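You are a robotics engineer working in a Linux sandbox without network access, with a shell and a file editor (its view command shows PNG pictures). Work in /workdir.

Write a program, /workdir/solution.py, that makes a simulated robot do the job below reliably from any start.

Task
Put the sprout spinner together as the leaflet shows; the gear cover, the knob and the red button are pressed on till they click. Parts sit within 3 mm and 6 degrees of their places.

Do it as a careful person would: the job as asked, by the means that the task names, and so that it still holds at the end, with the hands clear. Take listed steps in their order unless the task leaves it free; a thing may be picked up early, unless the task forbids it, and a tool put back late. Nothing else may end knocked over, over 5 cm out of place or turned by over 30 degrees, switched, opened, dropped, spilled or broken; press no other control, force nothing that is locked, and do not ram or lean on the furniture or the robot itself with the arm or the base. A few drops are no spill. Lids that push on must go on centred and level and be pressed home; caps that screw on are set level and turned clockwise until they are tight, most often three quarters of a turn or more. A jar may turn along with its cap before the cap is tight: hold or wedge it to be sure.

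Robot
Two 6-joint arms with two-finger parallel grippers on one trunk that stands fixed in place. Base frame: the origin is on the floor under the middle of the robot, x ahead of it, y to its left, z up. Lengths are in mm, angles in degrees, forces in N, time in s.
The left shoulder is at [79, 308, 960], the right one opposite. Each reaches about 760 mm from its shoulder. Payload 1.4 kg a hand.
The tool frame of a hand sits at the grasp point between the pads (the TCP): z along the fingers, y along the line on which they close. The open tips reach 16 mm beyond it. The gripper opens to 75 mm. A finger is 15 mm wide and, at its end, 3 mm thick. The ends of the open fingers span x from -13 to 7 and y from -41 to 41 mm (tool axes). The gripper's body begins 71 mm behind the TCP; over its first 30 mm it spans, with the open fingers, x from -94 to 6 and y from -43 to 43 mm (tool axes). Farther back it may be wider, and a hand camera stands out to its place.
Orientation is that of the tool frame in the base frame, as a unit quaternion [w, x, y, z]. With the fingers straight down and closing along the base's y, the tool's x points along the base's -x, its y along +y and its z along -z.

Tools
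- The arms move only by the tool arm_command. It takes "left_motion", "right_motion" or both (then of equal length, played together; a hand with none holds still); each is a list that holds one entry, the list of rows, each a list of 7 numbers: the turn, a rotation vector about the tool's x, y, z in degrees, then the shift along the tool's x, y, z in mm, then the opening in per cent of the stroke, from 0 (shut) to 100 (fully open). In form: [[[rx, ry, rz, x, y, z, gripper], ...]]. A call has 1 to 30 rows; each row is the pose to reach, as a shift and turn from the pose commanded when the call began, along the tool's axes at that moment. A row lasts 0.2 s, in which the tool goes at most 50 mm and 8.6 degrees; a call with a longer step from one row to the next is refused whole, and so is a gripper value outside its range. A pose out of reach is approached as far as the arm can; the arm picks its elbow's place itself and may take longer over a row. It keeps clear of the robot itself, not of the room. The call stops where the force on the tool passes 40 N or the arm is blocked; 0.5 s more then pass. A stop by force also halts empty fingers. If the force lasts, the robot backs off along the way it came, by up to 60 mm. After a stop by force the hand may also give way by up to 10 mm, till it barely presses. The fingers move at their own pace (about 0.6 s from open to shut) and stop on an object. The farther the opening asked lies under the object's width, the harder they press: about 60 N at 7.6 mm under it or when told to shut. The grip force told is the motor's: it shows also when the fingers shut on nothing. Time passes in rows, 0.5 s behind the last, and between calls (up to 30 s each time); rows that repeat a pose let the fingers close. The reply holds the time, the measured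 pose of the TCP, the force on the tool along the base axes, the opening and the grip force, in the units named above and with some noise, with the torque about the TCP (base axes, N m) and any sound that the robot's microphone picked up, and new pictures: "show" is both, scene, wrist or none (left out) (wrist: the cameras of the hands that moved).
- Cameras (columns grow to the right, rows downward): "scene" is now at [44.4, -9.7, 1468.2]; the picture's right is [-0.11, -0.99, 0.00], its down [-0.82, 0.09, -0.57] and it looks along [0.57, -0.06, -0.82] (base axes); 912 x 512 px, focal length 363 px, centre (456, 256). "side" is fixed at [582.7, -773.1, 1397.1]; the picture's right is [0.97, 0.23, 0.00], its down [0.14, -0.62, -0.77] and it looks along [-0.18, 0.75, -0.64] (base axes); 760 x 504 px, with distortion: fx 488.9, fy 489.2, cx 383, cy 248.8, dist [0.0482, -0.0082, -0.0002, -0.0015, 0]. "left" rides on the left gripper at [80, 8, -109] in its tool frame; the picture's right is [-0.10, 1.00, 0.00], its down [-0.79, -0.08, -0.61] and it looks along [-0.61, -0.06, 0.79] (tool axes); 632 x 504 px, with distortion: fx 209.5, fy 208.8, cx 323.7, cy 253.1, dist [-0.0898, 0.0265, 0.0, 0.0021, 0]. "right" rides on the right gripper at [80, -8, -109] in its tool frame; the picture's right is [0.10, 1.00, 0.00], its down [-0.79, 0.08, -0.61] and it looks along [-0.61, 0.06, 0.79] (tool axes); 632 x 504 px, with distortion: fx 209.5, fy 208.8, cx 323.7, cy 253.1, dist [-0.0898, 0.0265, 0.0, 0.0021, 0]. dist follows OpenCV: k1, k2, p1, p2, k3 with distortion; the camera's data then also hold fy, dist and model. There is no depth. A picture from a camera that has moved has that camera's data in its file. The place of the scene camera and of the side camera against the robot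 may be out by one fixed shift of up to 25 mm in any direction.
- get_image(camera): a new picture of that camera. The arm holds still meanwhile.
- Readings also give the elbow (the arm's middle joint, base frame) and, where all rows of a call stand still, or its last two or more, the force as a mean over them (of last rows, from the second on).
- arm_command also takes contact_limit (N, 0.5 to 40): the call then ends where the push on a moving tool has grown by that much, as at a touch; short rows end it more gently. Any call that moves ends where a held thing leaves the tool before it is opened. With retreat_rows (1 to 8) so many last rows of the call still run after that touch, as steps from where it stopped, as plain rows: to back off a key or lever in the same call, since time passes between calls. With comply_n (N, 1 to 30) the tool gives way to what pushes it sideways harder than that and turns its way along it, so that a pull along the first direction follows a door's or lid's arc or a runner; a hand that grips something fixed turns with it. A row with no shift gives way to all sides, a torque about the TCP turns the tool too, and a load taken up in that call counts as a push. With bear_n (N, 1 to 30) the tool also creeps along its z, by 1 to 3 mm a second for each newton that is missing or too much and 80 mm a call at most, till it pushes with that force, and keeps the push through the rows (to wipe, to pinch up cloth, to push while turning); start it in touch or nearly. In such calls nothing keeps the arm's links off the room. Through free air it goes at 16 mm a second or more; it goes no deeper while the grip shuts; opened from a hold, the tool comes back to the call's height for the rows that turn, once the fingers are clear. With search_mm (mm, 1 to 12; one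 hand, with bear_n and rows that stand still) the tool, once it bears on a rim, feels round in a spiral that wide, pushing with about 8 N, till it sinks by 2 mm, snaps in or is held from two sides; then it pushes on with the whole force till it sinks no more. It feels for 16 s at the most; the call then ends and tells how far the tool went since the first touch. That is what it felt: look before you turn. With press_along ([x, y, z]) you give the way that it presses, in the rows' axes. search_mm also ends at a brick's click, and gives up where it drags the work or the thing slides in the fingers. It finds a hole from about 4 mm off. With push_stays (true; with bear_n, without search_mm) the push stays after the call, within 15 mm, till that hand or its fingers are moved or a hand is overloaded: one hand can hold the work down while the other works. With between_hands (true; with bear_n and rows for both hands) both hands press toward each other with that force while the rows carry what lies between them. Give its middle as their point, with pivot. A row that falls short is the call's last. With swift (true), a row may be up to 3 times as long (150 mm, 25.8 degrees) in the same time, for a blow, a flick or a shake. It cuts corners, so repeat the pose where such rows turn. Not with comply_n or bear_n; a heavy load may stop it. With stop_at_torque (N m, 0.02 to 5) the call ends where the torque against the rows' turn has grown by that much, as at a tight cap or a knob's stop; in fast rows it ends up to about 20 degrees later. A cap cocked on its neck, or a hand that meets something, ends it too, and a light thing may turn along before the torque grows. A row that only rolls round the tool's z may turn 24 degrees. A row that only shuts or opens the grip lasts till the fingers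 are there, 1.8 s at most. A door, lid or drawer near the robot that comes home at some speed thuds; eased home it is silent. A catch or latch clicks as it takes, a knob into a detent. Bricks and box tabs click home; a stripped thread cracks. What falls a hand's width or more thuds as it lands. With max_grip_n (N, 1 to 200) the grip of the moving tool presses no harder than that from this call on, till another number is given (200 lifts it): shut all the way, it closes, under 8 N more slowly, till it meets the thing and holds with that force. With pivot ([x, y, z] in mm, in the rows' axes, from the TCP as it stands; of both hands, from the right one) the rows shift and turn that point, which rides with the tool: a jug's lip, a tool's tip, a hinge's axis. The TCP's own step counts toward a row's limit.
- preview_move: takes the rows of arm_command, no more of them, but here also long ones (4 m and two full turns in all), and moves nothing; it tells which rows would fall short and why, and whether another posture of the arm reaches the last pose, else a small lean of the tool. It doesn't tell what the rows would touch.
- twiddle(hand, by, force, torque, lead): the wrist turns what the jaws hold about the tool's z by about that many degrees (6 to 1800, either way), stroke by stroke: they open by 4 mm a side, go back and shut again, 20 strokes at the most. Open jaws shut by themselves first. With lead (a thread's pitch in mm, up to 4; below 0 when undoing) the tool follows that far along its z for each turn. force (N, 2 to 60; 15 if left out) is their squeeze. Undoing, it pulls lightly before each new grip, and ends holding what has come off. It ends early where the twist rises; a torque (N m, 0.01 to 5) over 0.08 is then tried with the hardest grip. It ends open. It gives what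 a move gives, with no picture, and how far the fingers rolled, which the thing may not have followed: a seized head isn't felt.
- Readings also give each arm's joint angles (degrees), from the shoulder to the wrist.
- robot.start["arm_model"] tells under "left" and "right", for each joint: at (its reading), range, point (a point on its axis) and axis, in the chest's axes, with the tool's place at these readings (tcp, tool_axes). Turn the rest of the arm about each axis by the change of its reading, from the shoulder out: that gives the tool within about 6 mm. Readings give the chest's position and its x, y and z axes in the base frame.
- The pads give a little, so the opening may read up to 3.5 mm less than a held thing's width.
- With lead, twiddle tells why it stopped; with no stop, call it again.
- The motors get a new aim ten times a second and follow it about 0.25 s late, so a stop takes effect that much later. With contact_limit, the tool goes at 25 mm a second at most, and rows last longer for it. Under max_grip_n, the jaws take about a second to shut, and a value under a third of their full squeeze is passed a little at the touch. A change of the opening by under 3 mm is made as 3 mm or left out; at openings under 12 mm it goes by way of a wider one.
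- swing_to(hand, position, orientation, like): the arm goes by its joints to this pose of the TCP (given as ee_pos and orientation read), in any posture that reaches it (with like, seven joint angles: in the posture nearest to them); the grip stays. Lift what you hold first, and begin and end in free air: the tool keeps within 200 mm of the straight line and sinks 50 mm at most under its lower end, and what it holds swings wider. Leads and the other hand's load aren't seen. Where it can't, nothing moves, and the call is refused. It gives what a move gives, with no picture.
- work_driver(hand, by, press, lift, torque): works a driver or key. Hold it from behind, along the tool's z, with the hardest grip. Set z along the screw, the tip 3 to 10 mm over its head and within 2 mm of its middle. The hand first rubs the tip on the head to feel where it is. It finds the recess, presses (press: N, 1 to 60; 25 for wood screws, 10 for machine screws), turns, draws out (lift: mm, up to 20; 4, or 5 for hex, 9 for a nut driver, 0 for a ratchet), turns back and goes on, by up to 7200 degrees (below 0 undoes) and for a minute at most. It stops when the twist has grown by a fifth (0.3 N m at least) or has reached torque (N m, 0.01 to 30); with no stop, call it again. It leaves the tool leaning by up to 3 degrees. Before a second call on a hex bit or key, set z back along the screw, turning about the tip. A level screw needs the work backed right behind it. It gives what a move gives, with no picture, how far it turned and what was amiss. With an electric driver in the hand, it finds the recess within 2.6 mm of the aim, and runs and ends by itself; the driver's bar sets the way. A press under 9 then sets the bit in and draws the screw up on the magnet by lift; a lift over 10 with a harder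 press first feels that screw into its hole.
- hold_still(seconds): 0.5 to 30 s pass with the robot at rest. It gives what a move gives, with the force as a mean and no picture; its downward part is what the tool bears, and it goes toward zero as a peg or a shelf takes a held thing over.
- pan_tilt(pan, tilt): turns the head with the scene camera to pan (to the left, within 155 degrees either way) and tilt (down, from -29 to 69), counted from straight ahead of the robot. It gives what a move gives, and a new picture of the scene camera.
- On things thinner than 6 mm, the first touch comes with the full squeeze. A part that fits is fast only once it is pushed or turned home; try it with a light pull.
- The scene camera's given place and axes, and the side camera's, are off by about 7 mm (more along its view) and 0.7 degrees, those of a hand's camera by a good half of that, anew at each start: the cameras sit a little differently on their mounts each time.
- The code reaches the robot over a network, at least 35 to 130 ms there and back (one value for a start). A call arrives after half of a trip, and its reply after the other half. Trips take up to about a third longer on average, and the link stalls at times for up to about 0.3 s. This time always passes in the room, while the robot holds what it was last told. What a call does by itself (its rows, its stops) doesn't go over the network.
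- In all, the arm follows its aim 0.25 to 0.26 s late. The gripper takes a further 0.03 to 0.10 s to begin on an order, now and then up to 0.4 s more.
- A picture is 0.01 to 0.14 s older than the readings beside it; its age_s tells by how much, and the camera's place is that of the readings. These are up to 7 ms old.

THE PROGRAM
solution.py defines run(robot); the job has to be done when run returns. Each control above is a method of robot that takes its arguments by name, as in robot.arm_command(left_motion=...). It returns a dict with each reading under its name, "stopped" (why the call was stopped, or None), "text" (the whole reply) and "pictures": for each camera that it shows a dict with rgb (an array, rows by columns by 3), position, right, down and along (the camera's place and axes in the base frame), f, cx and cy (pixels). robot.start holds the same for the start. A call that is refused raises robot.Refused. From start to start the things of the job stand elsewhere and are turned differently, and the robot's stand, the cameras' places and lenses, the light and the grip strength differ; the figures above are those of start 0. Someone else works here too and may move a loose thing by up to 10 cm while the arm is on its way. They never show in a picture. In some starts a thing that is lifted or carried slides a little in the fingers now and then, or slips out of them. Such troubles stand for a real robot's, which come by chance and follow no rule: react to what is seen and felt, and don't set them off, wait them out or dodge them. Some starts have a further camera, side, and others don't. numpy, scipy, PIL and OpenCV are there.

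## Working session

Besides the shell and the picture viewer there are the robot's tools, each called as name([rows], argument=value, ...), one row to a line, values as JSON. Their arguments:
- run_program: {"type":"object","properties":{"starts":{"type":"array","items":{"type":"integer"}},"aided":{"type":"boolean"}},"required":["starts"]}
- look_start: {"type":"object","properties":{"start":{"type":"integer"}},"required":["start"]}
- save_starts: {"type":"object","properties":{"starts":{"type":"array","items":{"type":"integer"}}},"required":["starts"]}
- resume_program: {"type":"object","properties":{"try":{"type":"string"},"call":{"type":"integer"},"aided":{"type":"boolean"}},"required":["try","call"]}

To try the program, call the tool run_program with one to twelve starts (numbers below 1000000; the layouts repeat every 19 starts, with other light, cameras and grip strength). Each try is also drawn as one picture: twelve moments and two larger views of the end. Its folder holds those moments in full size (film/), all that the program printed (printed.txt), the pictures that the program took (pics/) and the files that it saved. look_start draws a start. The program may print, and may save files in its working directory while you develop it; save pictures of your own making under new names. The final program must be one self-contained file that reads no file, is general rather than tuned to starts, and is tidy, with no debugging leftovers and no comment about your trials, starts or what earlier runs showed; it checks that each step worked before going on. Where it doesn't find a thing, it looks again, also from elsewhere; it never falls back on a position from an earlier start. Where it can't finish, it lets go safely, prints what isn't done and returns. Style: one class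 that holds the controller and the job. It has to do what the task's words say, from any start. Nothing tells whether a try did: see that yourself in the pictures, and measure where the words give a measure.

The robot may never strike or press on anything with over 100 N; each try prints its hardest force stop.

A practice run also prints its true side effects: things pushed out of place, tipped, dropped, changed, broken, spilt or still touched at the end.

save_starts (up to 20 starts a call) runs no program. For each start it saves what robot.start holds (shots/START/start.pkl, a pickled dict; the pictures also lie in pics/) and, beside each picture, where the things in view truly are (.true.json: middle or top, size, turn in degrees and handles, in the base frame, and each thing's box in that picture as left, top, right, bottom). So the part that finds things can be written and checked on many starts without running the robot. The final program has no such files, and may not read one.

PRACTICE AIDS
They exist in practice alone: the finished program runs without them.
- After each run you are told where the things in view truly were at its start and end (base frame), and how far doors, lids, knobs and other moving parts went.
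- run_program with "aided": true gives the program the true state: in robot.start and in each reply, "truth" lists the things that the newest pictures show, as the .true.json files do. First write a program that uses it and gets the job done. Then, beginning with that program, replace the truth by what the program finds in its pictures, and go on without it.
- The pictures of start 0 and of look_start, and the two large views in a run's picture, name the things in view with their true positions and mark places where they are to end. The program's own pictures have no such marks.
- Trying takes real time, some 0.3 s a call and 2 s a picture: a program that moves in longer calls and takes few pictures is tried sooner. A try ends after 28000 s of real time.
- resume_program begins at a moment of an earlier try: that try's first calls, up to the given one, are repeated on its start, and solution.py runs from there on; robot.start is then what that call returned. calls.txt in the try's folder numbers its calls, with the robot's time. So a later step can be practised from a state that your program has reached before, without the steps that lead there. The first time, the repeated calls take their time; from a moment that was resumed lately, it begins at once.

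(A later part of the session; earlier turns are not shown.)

View /workdir/v/a.png

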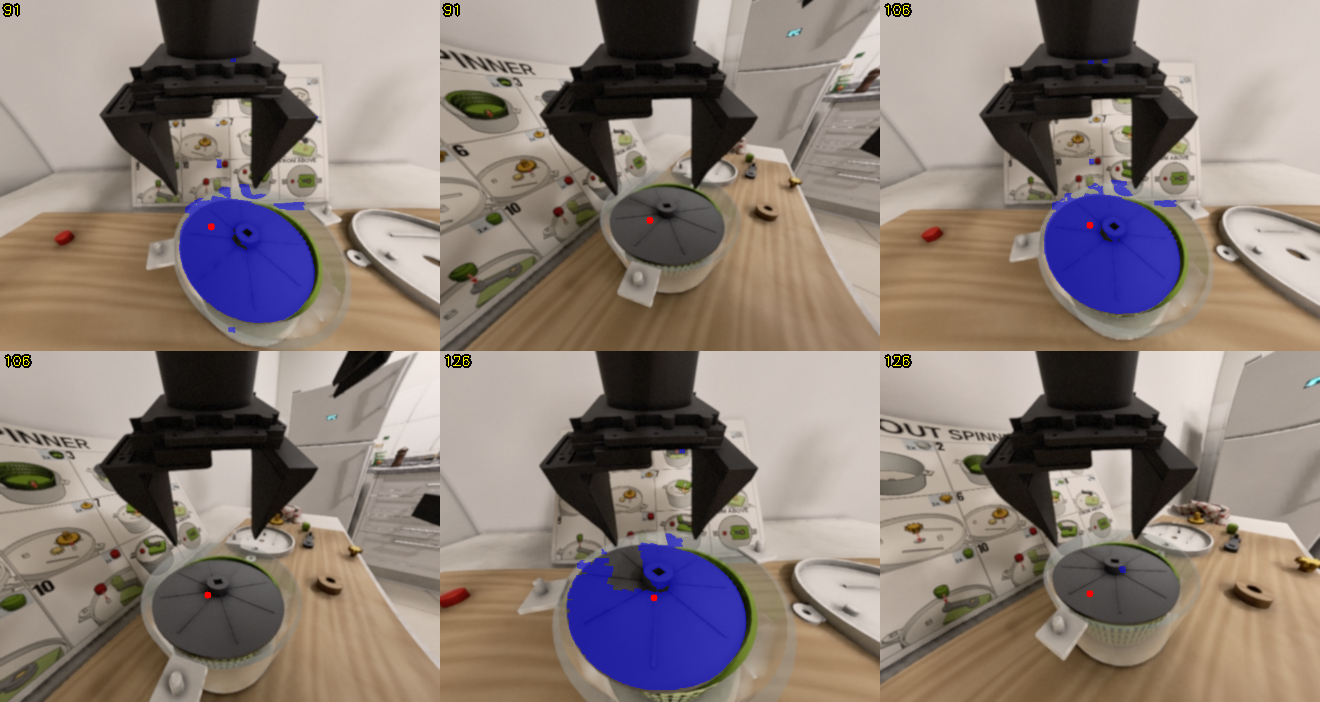

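```bash
cd /workdir; ls; wc -l src/*; cat src/g_seeing.py
```

```text
__pycache__
a.out
b.out
ba.py
bare0.pkl
bare1.pkl
build.py
chk.py
cmp.py
consts.py
core.py
crop.py
dev.py
dev0.py
dev1.py
devwrap.py
drops.py
e1.py
e2.py
ed.py
ev.py
final.py
final_023.py
idents
kin.py
lg.sh
lib0.py
m1.py
m2.py
m3.py
m4.py
m5.py
mfit.py
mkid.py
models.py
mont.py
old
par.json
pics
pv.py
runs
shapes.py
shots
smoke.sh
smoke2.sh
solution.py
src
src_015
src_018
src_019
src_020
src_022
src_023
src_024
start0
t1.py
t10.py
t11.py
t12.py
t13.py
t14.py
t15.py
t16.py
t17.py
t18.py
t19.py
t2.py
t20.py
t21.py
t22.py
t23.py
t24.py
t25.py
t26.py
t27.py
t28.py
t29.py
t3.py
t30.py
t31.py
t32.py
t33.py
t34.py
t35.py
t36.py
t37.py
t38.py
t39.py
t4.py
t40.py
t41.py
t42.py
t43.py
t44.py
t45.py
t5.py
t50.py
t51.py
t52.py
t53.py
t54.py
t55.py
t6.py
t7.py
t8.py
t9.py
tbare.py
tbare2.py
tid.py
tplan.py
tr.py
tsim.py
ttumble.py
unused.py
v
vis.py
viz.py
   271 src/a_geometry.py
   160 src/b_parts.py
   279 src/c_vision.py
    95 src/d_arm.py
   128 src/e_belief.py
   208 src/f_motion.py
   254 src/g_seeing.py
   222 src/h_planning.py
   473 src/i_job.py
  2090 total

    # ------------------------------------------------------------ seeing

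    def shoot(self, camera):
        """A view from the last reply's picture, or a new one; its camera's pose stays in the filter for a while."""
        if camera not in (self.reply.get("pictures") or {}):
            reply = self.robot.get_image(camera=camera)
            self.listen(reply)
            self.reply = {**self.reply, "pictures": reply["pictures"]}
        view = make_view(self.reply["pictures"].pop(camera))
        view.tints = tint_masks(view.image, self.white.setdefault(camera, white_level(view.image)))
        view.frame = self.views.pop(0).frame if len(self.views) == len(VIEWS) else VIEWS[len(self.views)]
        view.side, view.hand = camera, []
        self.attach(view.frame, None, like=camera + " camera")
        if camera in self.arms:
            tool, width = self.at(camera, camera + " camera"), self.arms[camera].width
            view.hand = [(self.fingers[s], tool @ shift(y=s * width / 2)) for s in (-1, 1)] + [(self.palm, tool)]
        self.views.append(view)
        return view

    def around(self, view, name):
        """What else may stand before or behind a thing in a view."""
        others = [(self.parts[other].shape, self.at(other, view.frame)) for other in sorted(self.known - {name})]
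        board = self.at("board", view.frame)
        return view.hand + others + [(self.ring, board)] + [(self.board, board @ shift(z=-1.5))] * (name != "board")

    def match(self, view, name, extra=0.0, guess=None):
        """Fits a thing's edges to a view from where it is believed or guessed to be; None where too little of it shows."""
        shape = self.board if name == "board" else self.parts[name].shape
        prior, J = self.relative(name, view.frame)
        others, up = self.around(view, name), self.at(view.frame)[2, :3]
        distance, radius = norm(apply(prior, (shape.low + shape.high) / 2)), norm(shape.high - shape.low) / 3
        pixel, sight = distance / view.focal[0], twice(turn_onto(UP, prior[:3, 3]))
        tilt = 0.1 + 0.3 * pixel / radius / DEG
        floor = sight @ doubt(0.08 + 0.15 * pixel, 0.2 + 0.3 * pixel * distance / radius, tilt, tilt) @ sight.T
        spread = J @ self.P @ J.T + floor
        T, near = (prior, spread + extra) if guess is None else (guess, extra)
        middle = T
        for search in (True, False):
            edges = expected_edges(view, shape, T, others, up)
            if edges.trust.sum() < 12 or edges.shown < 0.2 and name not in ("bowl", *self.placed):
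                return None
            fit = fit_edges(view, edges, T, middle, near, search)
            T = fit.T
        soften = np.linalg.inv(np.eye(6) + fit.told @ floor)
        fit.told, fit.pull = soften @ fit.told, soften @ fit.pull
        fit.surprise = gap(T, prior) @ np.linalg.solve(spread, gap(T, prior))
        fit.cover = self.coverage(view, name, T, others)
        fit.good = fit.quality * min(fit.cover / 0.7, 1) > 0.11 and fit.cover > 0.25
        return fit

    def showing(self, view, name, T, mask, hiding):
        """A mask's values at those points of a part's bulk at T that nothing hides."""
        X = apply(T, self.parts[name].inner)
        X = X[in_picture(view, X)]
        for shape, at in hiding:
            Y = apply(inv(at), X - 3 * unit(X))
            X = X[np.isinf(first_hit(shape, Y, np.broadcast_to(inv(at)[:3, 3], Y.shape)))]
        return sample(mask.astype(np.float32), project(view, X)[None])[0] if len(X) else np.zeros(0)

    def coverage(self, view, name, T, others):
        """The share of a part's unhidden bulk at T that shows the part's colour."""
        if name == "board" or self.parts[name].tint == "white":
            return 1.0
        tint, glass = self.parts[name].tint, [(self.glass, self.at(bowl, view.frame)) for bowl in self.known & {"bowl"}]
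        values = self.showing(view, name, T, view.tints[tint] | view.tints["shade"] & (tint == "grey"), others + glass)
        return values.mean() if len(values) > 8 else 1.0

    def watch(self, view, but=()):
        """Bare wood in the place of a large part tells that it has been moved, which is a mishap."""
        tint, share, reach = ("warm", 0.17, np.inf) if view.side == "scene" else ("wood", 0.25, 400)
        for name in sorted(self.known & LARGE - {*but, *["bowl"] * bool(self.placed)}):
            T, parent = self.at(name, view.frame), self.nodes[name].parent
            if parent in SIDES or norm(T[:3, 3]) > reach or self.moved.count(name) > 1:
                continue
            bare = self.showing(view, name, T, view.tints[tint], self.around(view, name))
            if bare.sum() > share * max(len(bare), 100):
                self.moved.append(name)
                if parent == "board":
                    self.known.discard(name)
                else:
                    self.stack_lost = True
                raise Mishap(f"the {name} has been moved")

    def track(self, view, name, slip=None):
        """Updates the belief from a view. slip is how far the thing may have moved unnoticed, in the room's axes."""
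        fit = self.match(view, name)
        if slip is not None:
            camera = twice(self.at(view.frame))
            wide = self.match(view, name, camera.T @ slip @ camera)
            if wide and wide.good and wide.surprise > 16 and (not fit or not fit.good or fit.surprise > 25
                                                              or wide.quality > 1.25 * fit.quality):
                parent = twice(self.at(self.nodes[name].parent))
                self.loosen(name, parent.T @ slip @ parent)
                fit, wide.surprise = wide, 0
        if fit and fit.good and fit.surprise < 30:
            self.absorb(name, view.frame, fit.T, fit.told, fit.pull)
            return fit
        return None

    def look(self, side, but=()):
        """A hand's picture, in which the board and the nearest large parts tell where that hand truly is."""
        view = self.shoot(side)
        large = [name for name in self.known & LARGE - set(but) if self.nodes[name].parent == "board"]
        for name in ["board"] + sorted(large, key=lambda name: norm(self.at(name, view.frame)[:3, 3]))[:2]:
            self.track(view, name)
        return view

    def calibrate_mount(self, side):
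        """Finds where the camera sits on its hand from the outline of the fingers."""
        view = self.shoot(side)
        prior, J = self.relative(side, side + " camera")
        fit = fit_edges(view, finger_edges(self.arms[side].width), prior, prior, J @ self.P @ J.T)
        soften = np.linalg.inv(np.eye(6) + fit.told @ doubt(0.15, 0.4, 0.15, 0.1))
        if fit.quality > 0.4:
            self.absorb(side, side + " camera", fit.T, soften @ fit.told, soften @ fit.pull)
        return fit

    def find_board(self, view):
        prior, J = self.relative("board", view.frame)
        spread = J @ self.P @ J.T + doubt(2, 2, 0.2, 0.2)
        near = np.linalg.inv(np.linalg.inv(spread) + np.linalg.inv(doubt(6, 10, 1.2, 0.8)))
        fit = self.match(view, "board", near, fit_board(view, prior, spread))
        if fit and fit.quality > 0.25:
            self.absorb("board", view.frame, fit.T, fit.told, fit.pull)
            return True
        return False

    def free_mask(self, view, name):
        """The pixels of a part's colour; those that the fingers or another known thing may account for count less."""
        part = self.parts[name]
        mask, free = view.tints[part.tint], np.ones(view.image.shape[:2], np.float32)
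        bodies = [(other == "bowl", 0.6 * (self.parts[other].tint != part.tint),
                   apply(self.at(other, view.frame), self.parts[other].hull)) for other in self.known - {name}]
        bodies += [(False, 0.6 * (part.tint != "grey"), apply(T, shape.corners)) for shape, T in view.hand[:2]]
        for _, share, X in sorted(bodies, key=lambda body: (body[0], norm(body[2].mean(0))), reverse=True):
            if (X[:, 2] > 15).all():
                outline = cv2.convexHull(project(view, X).astype(np.int32))
                cv2.polylines(cv2.fillConvexPoly(free, outline, share), [outline], True, share, 3)
        return mask * free

    def spot(self, view, name, tried=(), level=0.0):
        """The likeliest place of a part's middle at this level, in the board's frame, leaving out the places tried."""
        part = self.parts[name]
        places, score = patch_scores(view, self.free_mask(view, name), self.at("board", view.frame) @ shift(z=level),
                                     part.tint == "white", *part.spot)
        for place in tried:
            score[norm(places[..., :2] - place[:2]) < part.spot[0] + 20] = -1
        return places.reshape(-1, 3)[score.argmax()] + (level + part.centre[2]) * UP if score.max() > 0.12 else None

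    def viewpoint(self, side, point, size, swing, slant, least=0):
        """A free tool pose from which the camera sees a thing well, about swing degrees off the arm's own heading."""
        radial, options = heading(point - self.arms[side].links[0][:3, 3]), []
        mount, near = self.nodes[side + " camera"].value[:3, 3], max(least, 45 + 1.5 * size)
        for turn, steep, below, far in product(range(-60, 61, 15), (-16, -8, 0, 8, 24), range(10, 43, 8), (0, 15, 30, 50, 80, 130)):
            if below + (size + 5) / (near + far) / DEG < 54:
                sight = aimed(point, radial + swing + turn, min(slant + steep, 70)) @ shift(z=-near - far)
                T = sight @ pose(rot([0, (37.6 - below) * DEG, 0])) @ shift(*-mount)
                options.append(((turn / 20) ** 2 + (steep / 8) ** 2 + ((below - 18) / 20) ** 2 + far / 12, T))
        costs, poses = map(np.array, zip(*options))
        poses = poses[np.argsort(costs)]
        poses = poses[slack(self.arms[side], self.joints(side, poses)) > 3]
        if not len(poses):
            raise Mishap("a place is out of sight")
        for T in poses[self.room(side, poses, 75) > 12]:
            line = point + np.outer(np.arange(size + 10, 150, 3), unit(apply(T, mount) - point))
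            if self.distances(line, near=point).min() > min(size, 8):
                return T
        return poses[self.room(side, poses, 75).argmax()]

    def turn_by(self, views, name, mark):
        """Tells from teeth, squares, ears or holes how a part is turned about its own axis."""
        shape, spins = mark
        sums, blur = np.zeros((len(spins), 2)), 1.6 if self.parts[name].tint == "white" else 0.8
        for view in views:
            T, others, up = self.at(name, view.frame), self.around(view, name), self.at(view.frame)[2, :3]
            for k, spin in enumerate(spins):
                edges = expected_edges(view, shape, T @ pose(rz(spin)), others, up, limit=160)
                if len(edges.P):
                    sums[k] += edge_support(view, edges, T @ pose(rz(spin)), blur)
        scores = sums[:, 0] / (sums[:, 1] + 0.3 * sums[:, 1].mean() + 1)
        self.nodes[name].value = self.nodes[name].value @ pose(rz(spins[scores.argmax()]))
        return scores

    def rest(self, name):
        """A part that stands about upright on the board or the table, and leans on nothing, does so exactly."""
        T, part = self.at(name, "board"), self.parts[name]
        level = 0.0 if apply(T, part.cloud)[:, 2].mean() > part.centre[2] - BOARD[2] / 2 else -BOARD[2]
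        flat = pose(turn_onto(T[:3, 2], UP) @ T[:3, :3], (*T[:2, 3], level))
        if angle(T[:3, 2], UP) < 14 and abs(apply(T, part.cloud) - apply(flat, part.cloud))[:, 2].mean() < 3.5:
            self.assume(name, "board", flat, doubt(1e3, 0.3, 0.2, 1e3))

    def guesses(self, views, name, point):
        """Poses that a part near this point may have: as last seen, upright, or as the outline of its colour suggests."""
        part, normals, offsets = self.parts[name], [], []
        found = [self.at(name, "board")] if name in self.known else []
        if part.tint == "white":
            return found + [shift(*point - part.centre)]
        for view in views:
            camera = self.at(view.frame, "board")
            planes = outline_planes(view, self.free_mask(view, name) > 0, apply(inv(camera), point), part.radius)
            if planes is None:
                return found
            normals.append(planes @ camera[:3, :3].T)
            offsets.append(normals[-1] @ camera[:3, 3])
        fits = fit_outlines(part, np.vstack(normals), np.concatenate(offsets))
        return found + [T for misfit, T in fits if misfit < 1.25 * fits[0][0] + 0.15 or T[2, 2] > 0.98]

    def lookalikes(self, name, T):
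        """Poses near T, each with its doubt: lying flat on the board or table, and for a long part rolled or end for end."""
        part = self.parts[name]
        middle = apply(T, part.centre)
        for roll, end in product(range(0, 360, 45), (0, 180)) if len(part.lies) > 1 else ():
            yield pose(T[:3, :3] @ rot([roll * DEG, 0, 0]) @ rz(end), middle) @ shift(*-part.centre), doubt(2.5, 2.5, 5, 5)
        for roll, end in product({sign * lie for sign in (-1, 1) for lie in part.lies}, (0, 180)):
            flat = pose(rz(heading(T[:, 0]) + end) @ rot([roll * DEG, 0, 0]), middle) @ shift(*-part.centre)
            level = -BOARD[2] * (abs(middle[:2]) > BOARD[:2]).any()
            yield raised(flat, level - apply(flat, part.hull)[:, 2].min()), doubt(5, 1, 2.5, 6)

    def identify(self, views, name, point):
        """Settles a part's pose from views of a point in the board's frame; False where it isn't there."""
        belief, part = (self.P.copy(), dict(self.nodes)), self.parts[name]

        def refit(T, covariance):
            self.P, self.nodes = belief[0].copy(), dict(belief[1])
            self.add(name, "board", T, covariance)
            fits = [self.track(view, name) for view in views]
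            return sum(fit.quality * min(fit.cover / 0.85, 1) for fit in fits if fit) / len(views)

        def trial(T, covariance=doubt(2.5, 2.5, 5, 5)):
            if part.tint == "white":
                refit(T, doubt(5, 1, 0.5, 1))
                self.turn_by(views, name, part.key)
                T, covariance = self.nodes[name].value, doubt(4, 1, 1, 3)
            quality = refit(T, covariance)
            T, afloat = self.nodes[name].value, self.distances(apply(self.at(name), part.cloud), (name,)).min()
            steady = any(abs(angle(T[:3, 2], UP) - lie) < 11 for lie in part.lies)
            return quality * (1.25 if steady else 1) / (1 + (afloat / 8) ** 2), T

        merit, T = max(map(trial, self.guesses(views, name, point)), key=itemgetter(0), default=(0, None))
        for _ in range(2):
            if part.tint != "white" and 0 < merit < 0.7:
                merit, T = max((merit, T), *(trial(*guess) for guess in self.lookalikes(name, T)), key=itemgetter(0))
        if merit < 0.1:
            self.P, self.nodes = belief
            return False
        if part.key and part.tint != "white":
            self.add(name, "board", T, 0)
            self.turn_by(views, name, part.key)
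            T = self.nodes[name].value
        refit(T, doubt(1.5, 1.5, 3, 2))
        self.rest(name)
        self.known.add(name)
        return merit
```

```bash
cd /workdir; cat src/i_job.py
```

```text
    # ------------------------------------------------------------ finding the parts

    def get_ready(self):
        """Calibrates cameras and arms on the board, and notes where everything lies."""
        self.add("board", None, shift(520, 0, 750), doubt(90, 50, 0.01, 7))
        for side in SIDES:
            self.park(side, show="wrist")
            self.calibrate_mount(side)
            self.grip(side, 45, show="wrist")
            self.calibrate_mount(side)
            self.arms[side].opening = 75
        for pan, tilt in ((0, 56), (0, 66), (20, 50), (-20, 50)):
            self.command(self.robot.pan_tilt, pan=pan, tilt=tilt)
            self.add("scene camera", None, make_view(self.reply["pictures"]["scene"]).told, doubt(16, 16, 0.8, 0.8))
            scene = self.shoot("scene")
            if self.find_board(scene):
                break
        else:
            raise Mishap("the board is not in sight")
        places = {}
        for name in sorted(self.parts, key=lambda name: -self.parts[name].spot[0]):
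            place = self.spot(scene, name)
            if place is not None:
                places[name] = place
                self.add(name, "board", shift(*place - self.parts[name].centre), doubt(6, 6, 5, 5))
                self.known.add(name)
        for side, sign in SIDES.items():
            views, board = [], self.at("board")
            for x, y, z, yaw, pitch in ((-170, 330, 200, -5, 10), (-120, 260, 140, 20, 14), (-110, 110, 150, -30, 12)):
                self.travel(side, aimed(apply(board, (x, sign * y, z)), sign * yaw, pitch), show="wrist")
                views.append(self.shoot(side))
                self.find_board(views[-1])
            for name, place in places.items():
                if (place[1] > 0) == (sign > 0) and self.parts[name].radius > 30:
                    self.identify(views, name, place)
            self.park(side)
        return True

    def side_for(self, point):
        """The nearest empty hand."""
        return list(self.arms)[(self.arm_distances(point) + [1e3 * bool(arm.held) for arm in self.arms.values()]).argmin()]

    def clear_other(self, side):
        self.park(next(other for other in SIDES if other != side))

    def view_from(self, side, *where, but=()):
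        self.clear_other(side)
        self.travel(side, self.viewpoint(side, *where), 75, show="wrist")
        view = self.look(side, but)
        self.watch(view, but)
        return view

    def view_twice(self, name, point, but):
        """Views of a part at a point in the board's frame, from two sides."""
        where = apply(self.at("board"), point)
        side = self.side_for(where)
        return [self.view_from(side, where, self.parts[name].radius, swing * SIDES[side], 42, 135, but=but) for swing in (30, -30)]

    def examine(self, name, point):
        return self.identify(self.view_twice(name, point, (name,)), name, point)

    def read_square(self, name):
        """Looks closely from two sides at how a part's square is turned."""
        (height, slant), side, views = SQUARES[name], self.side_for(self.at(name)[:3, 3]), []
        for swing in (-22, 22):
            views.append(self.view_from(side, apply(self.at(name), height * UP), 12, swing * SIDES[side], slant, but=(name,)))
            self.track(views[-1], name)
        self.turn_by(views, name, self.parts[name].square)

    def overview(self, camera):
        if camera == "scene":
            for side in SIDES:
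                self.park(side)
            return self.shoot(camera)
        self.clear_other(camera)
        sign = SIDES[camera]
        self.travel(camera, aimed(apply(self.at("board"), (-60, 230 * sign, 230)), -25 * sign, 0), show="wrist")
        return self.look(camera)

    def find(self, name):
        """Finds a loose part where it was last seen, or else anywhere on the table or on another part."""
        part, tried = self.parts[name], []
        if name in self.known:
            if self.examine(name, apply(self.at(name, "board"), part.centre)):
                return
            self.known.discard(name)
        for camera in ("scene", "scene", *SIDES, "scene", *SIDES):
            view = self.overview(camera)
            place = self.spot(view, name, tried)
            if place is not None:
                tried.append(place)
                sight = place + np.outer(np.arange(210, 20, -3), unit(self.at(view.frame, "board")[:3, 3] - place))
                higher = sight[self.distances(apply(self.at("board"), sight)) < min(part.centre[2], 10)][:1]
                if any(self.examine(name, point) for point in [*higher[:part.tint != "white"], place]):
                    return
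        raise Mishap(f"the {name} is not to be seen")

    def find_stack(self):
        """Finds the bowl again with all that it holds, by the topmost wide part and by the lugs."""
        stack = ["bowl", *self.placed]
        top = [name for name in stack if self.parts[name].radius > 55][-1]
        was, tried = self.at("bowl", "board"), []
        for camera in (None, "scene", *SIDES):
            place = apply(self.at(top, "board"), self.parts[top].centre)
            if camera:
                view = self.overview(camera)
                self.known -= set(stack)
                place = self.spot(view, top, tried, self.at(top, "board")[2, 3])
                self.known |= set(stack)
                if place is None:
                    continue
                tried.append(place)
            self.add("bowl", "board", pose(was, (*place[:2], was[2, 3])), doubt(6, 0.3, 0.2, 3))
            views = self.view_twice(top, place, stack)
            if all([self.track(view, top) for view in views]):
                self.turn_by(views, "bowl", self.parts["bowl"].key)
                self.loosen("bowl", doubt(1, 0, 0, 2))
                self.stack_lost = not all([self.see_stack(view) for view in views])
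                if not self.stack_lost:
                    return
        self.add("bowl", "board", was, doubt(2, 0.3, 0.2, 2))
        raise Mishap("the bowl is not to be seen")

    # ------------------------------------------------------------ handling a part

    def see_load(self, side, view):
        """Tracks the held part, which may have slid or turned between the pads; hidden or in shade, its width has to tell."""
        arm, tool = self.arms[side], self.at(side)
        name, pad = arm.held, apply(tool, PAD)
        axes = carry(self.at(name)[:3, 3] - pad) @ twice(tool)
        swing = 8 if self.parts[name].symmetry or self.parts[name].radius > 20 else 1
        slip = axes @ np.diag([3, 0.6, 3, 2 * DEG, swing * DEG, 2 * DEG]) ** 2 @ axes.T
        if arm.width < arm.gripped / 2 - 1:
            return False
        fit = self.match(view, name)
        unchanged = abs(arm.width - arm.gripped) < 1 and (not fit or fit.cover > 0.4 and self.parts[name].tint != "white")
        if not fit and unchanged:
            return True
        if not fit or not fit.good or fit.quality < 0.6 * arm.quality:
            camera, down = self.at(view.frame), tool[:3, 1] * tool[2, 1] - UP
            fits = [self.match(view, name, twice(camera).T @ slip @ twice(camera),
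                               inv(camera) @ pose(rot(tool[:3, 1] * turn * DEG), pad + slide * down) @ shift(*-pad) @ self.at(name))
                    for turn in (range(-45, 46, 15) if swing > 1 else [0]) for slide in (0, 7, 14, 21)]
            best = max((fit for fit in fits if fit and fit.good), key=lambda fit: fit.quality, default=None)
            if best and best.surprise > 16 and best.quality > 1.3 * (fit.quality if fit else 0) + 0.06:
                self.add(name, side, self.at(view.frame, side) @ best.T, twice(tool).T @ slip @ twice(tool))
        fit = self.track(view, name, slip)
        arm.quality = fit.quality if fit else arm.quality
        return bool(fit) or unchanged

    def check_load(self, side, view):
        if not self.see_load(side, view):
            raise Mishap(f"the {self.arms[side].held} is not in the hand as it should be")

    def approach(self, side, goal, opening=None, but=()):
        """Travels to a pose among the parts and gives the view from there, checking that nothing large has been moved."""
        self.watch(self.shoot("scene"), but)
        self.travel(side, goal, opening, show="both")
        self.watch(self.shoot("scene"), but)
        view = self.look(side, but)
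        self.watch(view, but)
        return view

    def take(self, name, plan):
        side, hold, arm = plan.side, plan.hold, self.arms[plan.side]
        arm.tried.setdefault(name, []).append(self.at(name) @ hold["tool"])
        self.clear_other(side)
        view = self.approach(side, raised(self.at(name) @ hold["tool"], 26), hold["opening"], but=(name,))
        if not self.track(view, name, doubt(4, 0.3, 1, 4)):
            raise Mishap(f"the {name} is no longer where it was")
        self.settle(side, raised(self.at(name) @ hold["tool"], 15), PAD, 0.8)
        if not self.track(self.shoot(side), name):
            raise Mishap(f"the {name} is no longer where it was")
        goal = self.at(name) @ hold["tool"]
        if self.miss(side, raised(goal, 15), PAD) > 1.5:
            self.settle(side, raised(goal, 15), PAD, 0.8)
        if self.descend(side, self.at(side)[2, 3] - goal[2, 3], 3) > 3:
            self.lift(side, 25, 4)
            raise Mishap(f"the fingers met something on their way to the {name}")
        self.attach(name, side)
        self.grip(side, 0, show="wrist")
        arm.held, arm.hold, arm.gripped = name, hold, arm.width
        if not -4.5 < arm.width - hold["width"] < 3:
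            self.let_go(side)
            raise Mishap(f"the fingers did not close on the {name}")
        self.loosen(name, np.diag([0.5, 2, 0.3, 1.5 * DEG, 1 * DEG, 2 * DEG]) ** 2)
        axes = twice(hold["tool"])
        self.assume(side, name, hold["tool"], axes @ np.diag([1e3, 0.4, 1e3, 3 * DEG, 1e3, 1e3]) ** 2 @ axes.T)
        fit = self.track(self.shoot(side), name)
        arm.quality = fit.quality if fit else 0.0
        self.lift(side, 18, 5, show="wrist")
        self.loosen(name, doubt(0.15, 0.15, 0.7, 0.7))
        self.check_load(side, self.shoot(side))

    def tool_for(self, side, T, height):
        """The tool pose at which the held part is this high over T, provided that its grip lets it get down to T."""
        arm = self.arms[side]
        tool = T @ self.at(side, arm.held)
        if slack(arm, self.joints(side, tool)) < -1.4 or self.room(side, tool[None], arm.width, load=False)[0] < -3:
            raise Mishap(f"the {arm.held} cannot get to its place in this grip")
        return raised(tool, height)

    def let_go(self, side, spare=9):
        """Eases off, opens the fingers a little and takes them up and away."""
        arm = self.arms[side]
        self.ease(side)
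        name, arm.held = arm.held, None
        self.attach(name, "board")
        self.grip(side, np.clip(arm.width + spare, 14, 75))
        self.lift(side, 28, 6)

    def set_down(self, side, goal):
        """Puts the held part on the board."""
        name = self.arms[side].held
        seen = self.see_load(side, self.approach(side, self.tool_for(side, goal, 30)))
        if seen:
            self.settle(side, self.tool_for(side, goal, 12), PAD, 2.0)
        self.descend(side, self.at(name)[2, 3] - goal[2, 3] + (0.5 if seen else 10), 2.5, 7)
        self.let_go(side, 10 if goal[2, 2] > 0.99 else 16)
        self.loosen(name, doubt(1.5, 1.5, 3, 3))
        self.rest(name)

    def move(self, name, plan):
        if plan is None:
            raise Mishap(f"no way to take the {name}")
        self.take(name, plan)
        self.set_down(plan.side, plan.goal)

    def put_back(self, side, anyhow=False):
        """Leaves the held part on the board, or else right under the hand, and notes where it may have fallen."""
        arm = self.arms[side]
        name, hold = arm.held, np.array([arm.hold])
        hold["tool"] = self.at(side, name)
        if arm.width > arm.gripped / 2 - 1:
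            plan = None if anyhow else self.plan_lying(side, name, hold)
            if plan:
                return self.set_down(side, plan.goal)
            self.regain(side)
            self.descend(side, self.at(name, "board")[2, 3] + 30, 4, 8)
        self.let_go(side, 16)
        T = self.at(name)
        fall = next(d for d in range(0, 900, 3) if self.distances(apply(raised(T, -d), self.parts[name].cloud), (name,)).min() < 1)
        self.add(name, "board", inv(self.at("board")) @ raised(T, -fall), doubt(5, 5, 5, 5))

    def recover(self):
        """After a mishap, finds whatever large has been moved, and frees the hands."""
        for attempt in range(7):
            try:
                if self.stack_lost:
                    self.stack_lost = False
                    self.find_stack()
                if attempt < 3:
                    for name in sorted(set(self.moved) - self.known):
                        self.find(name)
                    self.watch(self.shoot("scene"))
                for side, arm in self.arms.items():
                    if arm.held in self.clicked:
                        self.let_go(side)
                    elif arm.held:
                        self.put_back(side, anyhow=attempt > 3)
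                return
            except Mishap as mishap:
                print(mishap)

    def persist(self, tries, step, *arguments):
        """Repeats a step till it gives True."""
        for _ in range(tries):
            try:
                if step(*arguments):
                    return True
            except Mishap as mishap:
                print(mishap)
                self.recover()
        return False

    # ------------------------------------------------------------ fitting a part

    def see_stack(self, view):
        """Tracks what is already put together, as far as it shows; False where it isn't in its place."""
        fits = [self.track(view, name) for name in ["lid"] * ("lid" in self.placed) + ["bowl"]]
        if not any(fit and fit.quality > 0.2 for fit in fits):
            return False
        for name in self.placed:
            if name != "lid" and HIDDEN_BY.get(name) not in self.placed:
                self.track(view, name, doubt(0.4, 0.4, 4, 10) if name == "crank" else None)
        return True

    def see_both(self, side):
        view = self.look(side, but=("bowl",))
        self.stack_lost = not self.see_stack(view)
        if self.stack_lost:
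            raise Mishap("the bowl is no longer where it was")
        self.check_load(side, view)

    def height(self, name):
        """How high a part is over its seat."""
        return (self.at(name, SEATS[name].on) - SEATS[name].T)[2, 3]

    def sits(self, name, height=3.0):
        T = inv(SEATS[name].T) @ self.at(name, SEATS[name].on)
        lean = angle(T[:3, 2], UP) - 60 / self.parts[name].radius - SEATS[name].droop
        return T[2, 3] < height and norm(T[:3, 3]) < height + 3 and lean < height

    def press_home(self, side, name):
        """Presses ever harder on a part till it clicks."""
        for force in (9, 15, 21, 24.5):
            if name not in self.clicked:
                self.press(side, force)
        return name in self.clicked

    def note_seated(self, name):
        place = SEATS[name]
        sag = shift(7) @ pose(rot([0, place.droop * DEG, 0])) @ shift(-7)
        self.add(name, place.on, place.T @ pose(rz(heading(self.at(name, place.on)[:, 0]))) @ sag,
                 doubt(0.3, 0.3, 0.3 + place.droop / 4, 2))

    def work_in(self, side, attempt):
        """Lowers the lined-up part, then twists, shoves and presses till it is home; False where it stays out."""
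        name = self.arms[side].held
        place = SEATS[name]

        def twist():
            degrees = place.twist * (1 + min(attempt, 1))
            self.swivel(side, self.at(name)[:3, 3], degrees * np.sin(np.linspace(0, 2 * np.pi, 12 + int(0.75 * degrees))))

        def stir():
            self.stir(side, (self.at(place.on) @ place.T - self.at(name))[:3, 3], 2.5 + attempt / 2)

        def is_down(height):
            self.sink(side)
            self.loosen("bowl", doubt(0.5, 0.01, 0.01, 0.4))
            self.loosen(name, doubt(0.2, 0.2, 1, 1))
            self.see_both(side)
            return self.sits(name, height)

        self.glide(side, -(self.height(name) - max(place.entry - 4, 0)) * UP, 1.5)
        down = is_down(1.5)
        for step in [twist] * bool(place.twist) + [lambda: self.press(side, 6), stir] + [twist] * bool(place.twist):
            if not down:
                step()
                down = name in self.clicked or is_down(place.down)
        return self.press_home(side, name) if down and place.click else down

    def point_crank(self, side):
        """Turns the crank, by its hub or its knob, till it points at the button's post as in the leaflet."""
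        held, axis = self.arms[side].held, self.at("large gear")[:3, 3]
        self.ease(side)
        if held == "crank":
            off = wrap(180 - heading(self.at("crank", "lid")[:, 0]))
            ends = [0, off + np.copysign(SHAFT_PLAY, off), off - np.copysign(SHAFT_PLAY, off), off]
            self.swivel(side, axis, np.concatenate([np.linspace(a, b, 6 + int(abs(b - a) / 2)) for a, b in zip(ends, ends[1:])]))
            return
        for attempt in range(4):
            off = wrap(180 - heading((self.at("knob", "lid") - SEATS["large gear"].T)[:3, 3]))
            if abs(off) < 2.5 or attempt == 3:
                break
            self.swivel(side, axis, np.linspace(0, off, 6 + int(abs(off) / 2)))
        crank = self.nodes["crank"]
        crank.value = pose(rz(180 - off - heading(self.at("crank", "lid")[:, 0]))) @ crank.value

    def insert(self, side, planned):
        """Lines the held part up over its seat, works it in and leaves it there."""
        arm = self.arms[side]
        name, place = arm.held, SEATS[arm.held]

        def above(height):
            seat = max((T for T, _ in self.seats(name)), key=lambda T: T[:3, 0] @ planned[:3, 0])
            return self.tool_for(side, seat, height)

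        self.travel(side, above(place.entry + 22), show="wrist")
        for attempt in range(3):
            self.see_both(side)
            for _ in range(3):
                point = self.at(name, side)[:3, 3]
                self.settle(side, above(place.entry + 4), point, 0.35)
                self.see_both(side)
                if self.miss(side, above(0), point) < 0.6:
                    break
            if self.work_in(side, attempt):
                break
            self.lift(side, place.entry + 10 - self.height(name), 3)
            self.regain(side)
        else:
            raise Mishap(f"the {name} does not go onto its seat")
        if name in ("crank", "knob"):
            self.point_crank(side)
        self.let_go(side)
        self.note_seated(name)

    def check_seated(self, side, name):
        point = apply(self.at(name), self.parts[name].centre)
        view = self.view_from(side, point, max(self.parts[name].radius, 35), 0, 45, but=("bowl",))
        self.see_stack(view)
        return self.track(view, name, doubt(2, 4, 4, 4)) and self.sits(name)

    # ------------------------------------------------------------ the steps

    def bring_bowl(self, shifted):
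        """Works toward a place for the bowl where both arms reach it from above; True once it stands there."""
        self.find("bowl")
        now, awkward = self.arm_distances(self.at("bowl")[:3, 3]).max(), self.cover_cost(self.at("bowl")) > 6
        light = [name for name in sorted(self.known) if self.parts[name].radius < 60 and shifted.count(name) < 2]
        spots, margin = self.free_spots("bowl", 58, without=light)
        apart = {name: norm(apply(self.at(name), self.parts[name].hull)[:, :2] - spots[:, None, :2]).min(1) for name in light}
        reach, from_edge = self.arm_distances(spots).max(0), apply(inv(self.at("board")), spots)[:, 0] + BOARD[0]
        best = (np.maximum(reach - 490, 0) ** 2 / 400 + np.interp(from_edge, (58, 70, 115), (2.5, 1, 0)) + 1e3 * (margin < 8)
                + sum(2 * (distance < 100) for distance in apart.values())).argmin()
        if now < max(532, reach[best] + 15) and not awkward or margin[best] < 8:
            return True
        bowls = np.array([pose(rz(spin), spots[best]) for spin in range(0, 360, 15)])
        goals = list(zip(bowls, 2 * self.cover_cost(bowls)))
        in_the_way = [name for name in light if apart[name][best] < 100]
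        plan = None if in_the_way else self.plan("bowl", goals)
        if plan:
            in_the_way = [name for name in light if apart[name][best] < 150 and self.boxed_in(name, plan.goal)]
        for name in in_the_way:
            shifted.append(name)
            self.find(name)
            self.move(name, self.plan_detour(name, [], avoid=spots[best]))
        if not in_the_way:
            self.move("bowl", plan or self.plan_detour("bowl", goals))
        return False

    def fit(self, name):
        """Puts a part on its seat, or first down on the board where the grip has to change; True once it sits."""
        if name not in self.clicked:
            self.find(name)
        if name in self.clicked or not SEATS[name].click and self.sits(name):
            self.note_seated(name)
            return True
        if name in TURNED_AS and norm(self.at(name, "bowl")[:2, 3]) > 110:
            self.read_square(TURNED_AS[name])
        if name in SQUARES:
            self.read_square(name)
        goals = self.seats(name)
        plan = self.plan(name, goals)
        if plan is None or plan.cost > 9:
            detour = self.plan_detour(name, goals)
            if plan is None or detour and detour.cost + 4 < plan.cost:
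                self.move(name, detour)
                return False
        self.take(name, plan)
        self.insert(plan.side, plan.goal)
        if not SEATS[name].click and not self.check_seated(plan.side, name):
            raise Mishap(f"the {name} does not seem to sit right")
        return True

    def withdraw(self):
        for side, arm in self.arms.items():
            if arm.held:
                self.let_go(side)
            self.park(side)
        return True

    def run(self):
        if self.persist(3, self.get_ready):
            self.persist(12, self.bring_bowl, [])
            if "bowl" in self.known:
                self.assemble()
        self.persist(3, self.withdraw)
        for name in list(SEATS)[len(self.placed):]:
            print(f"not done: the {name} is not on its seat")

    def assemble(self):
        for name in list(SEATS)[len(self.placed):]:
            if not self.persist(12, self.fit, name):
                return
            self.placed.append(name)


def run(robot):
    Assembler(robot).run()
```

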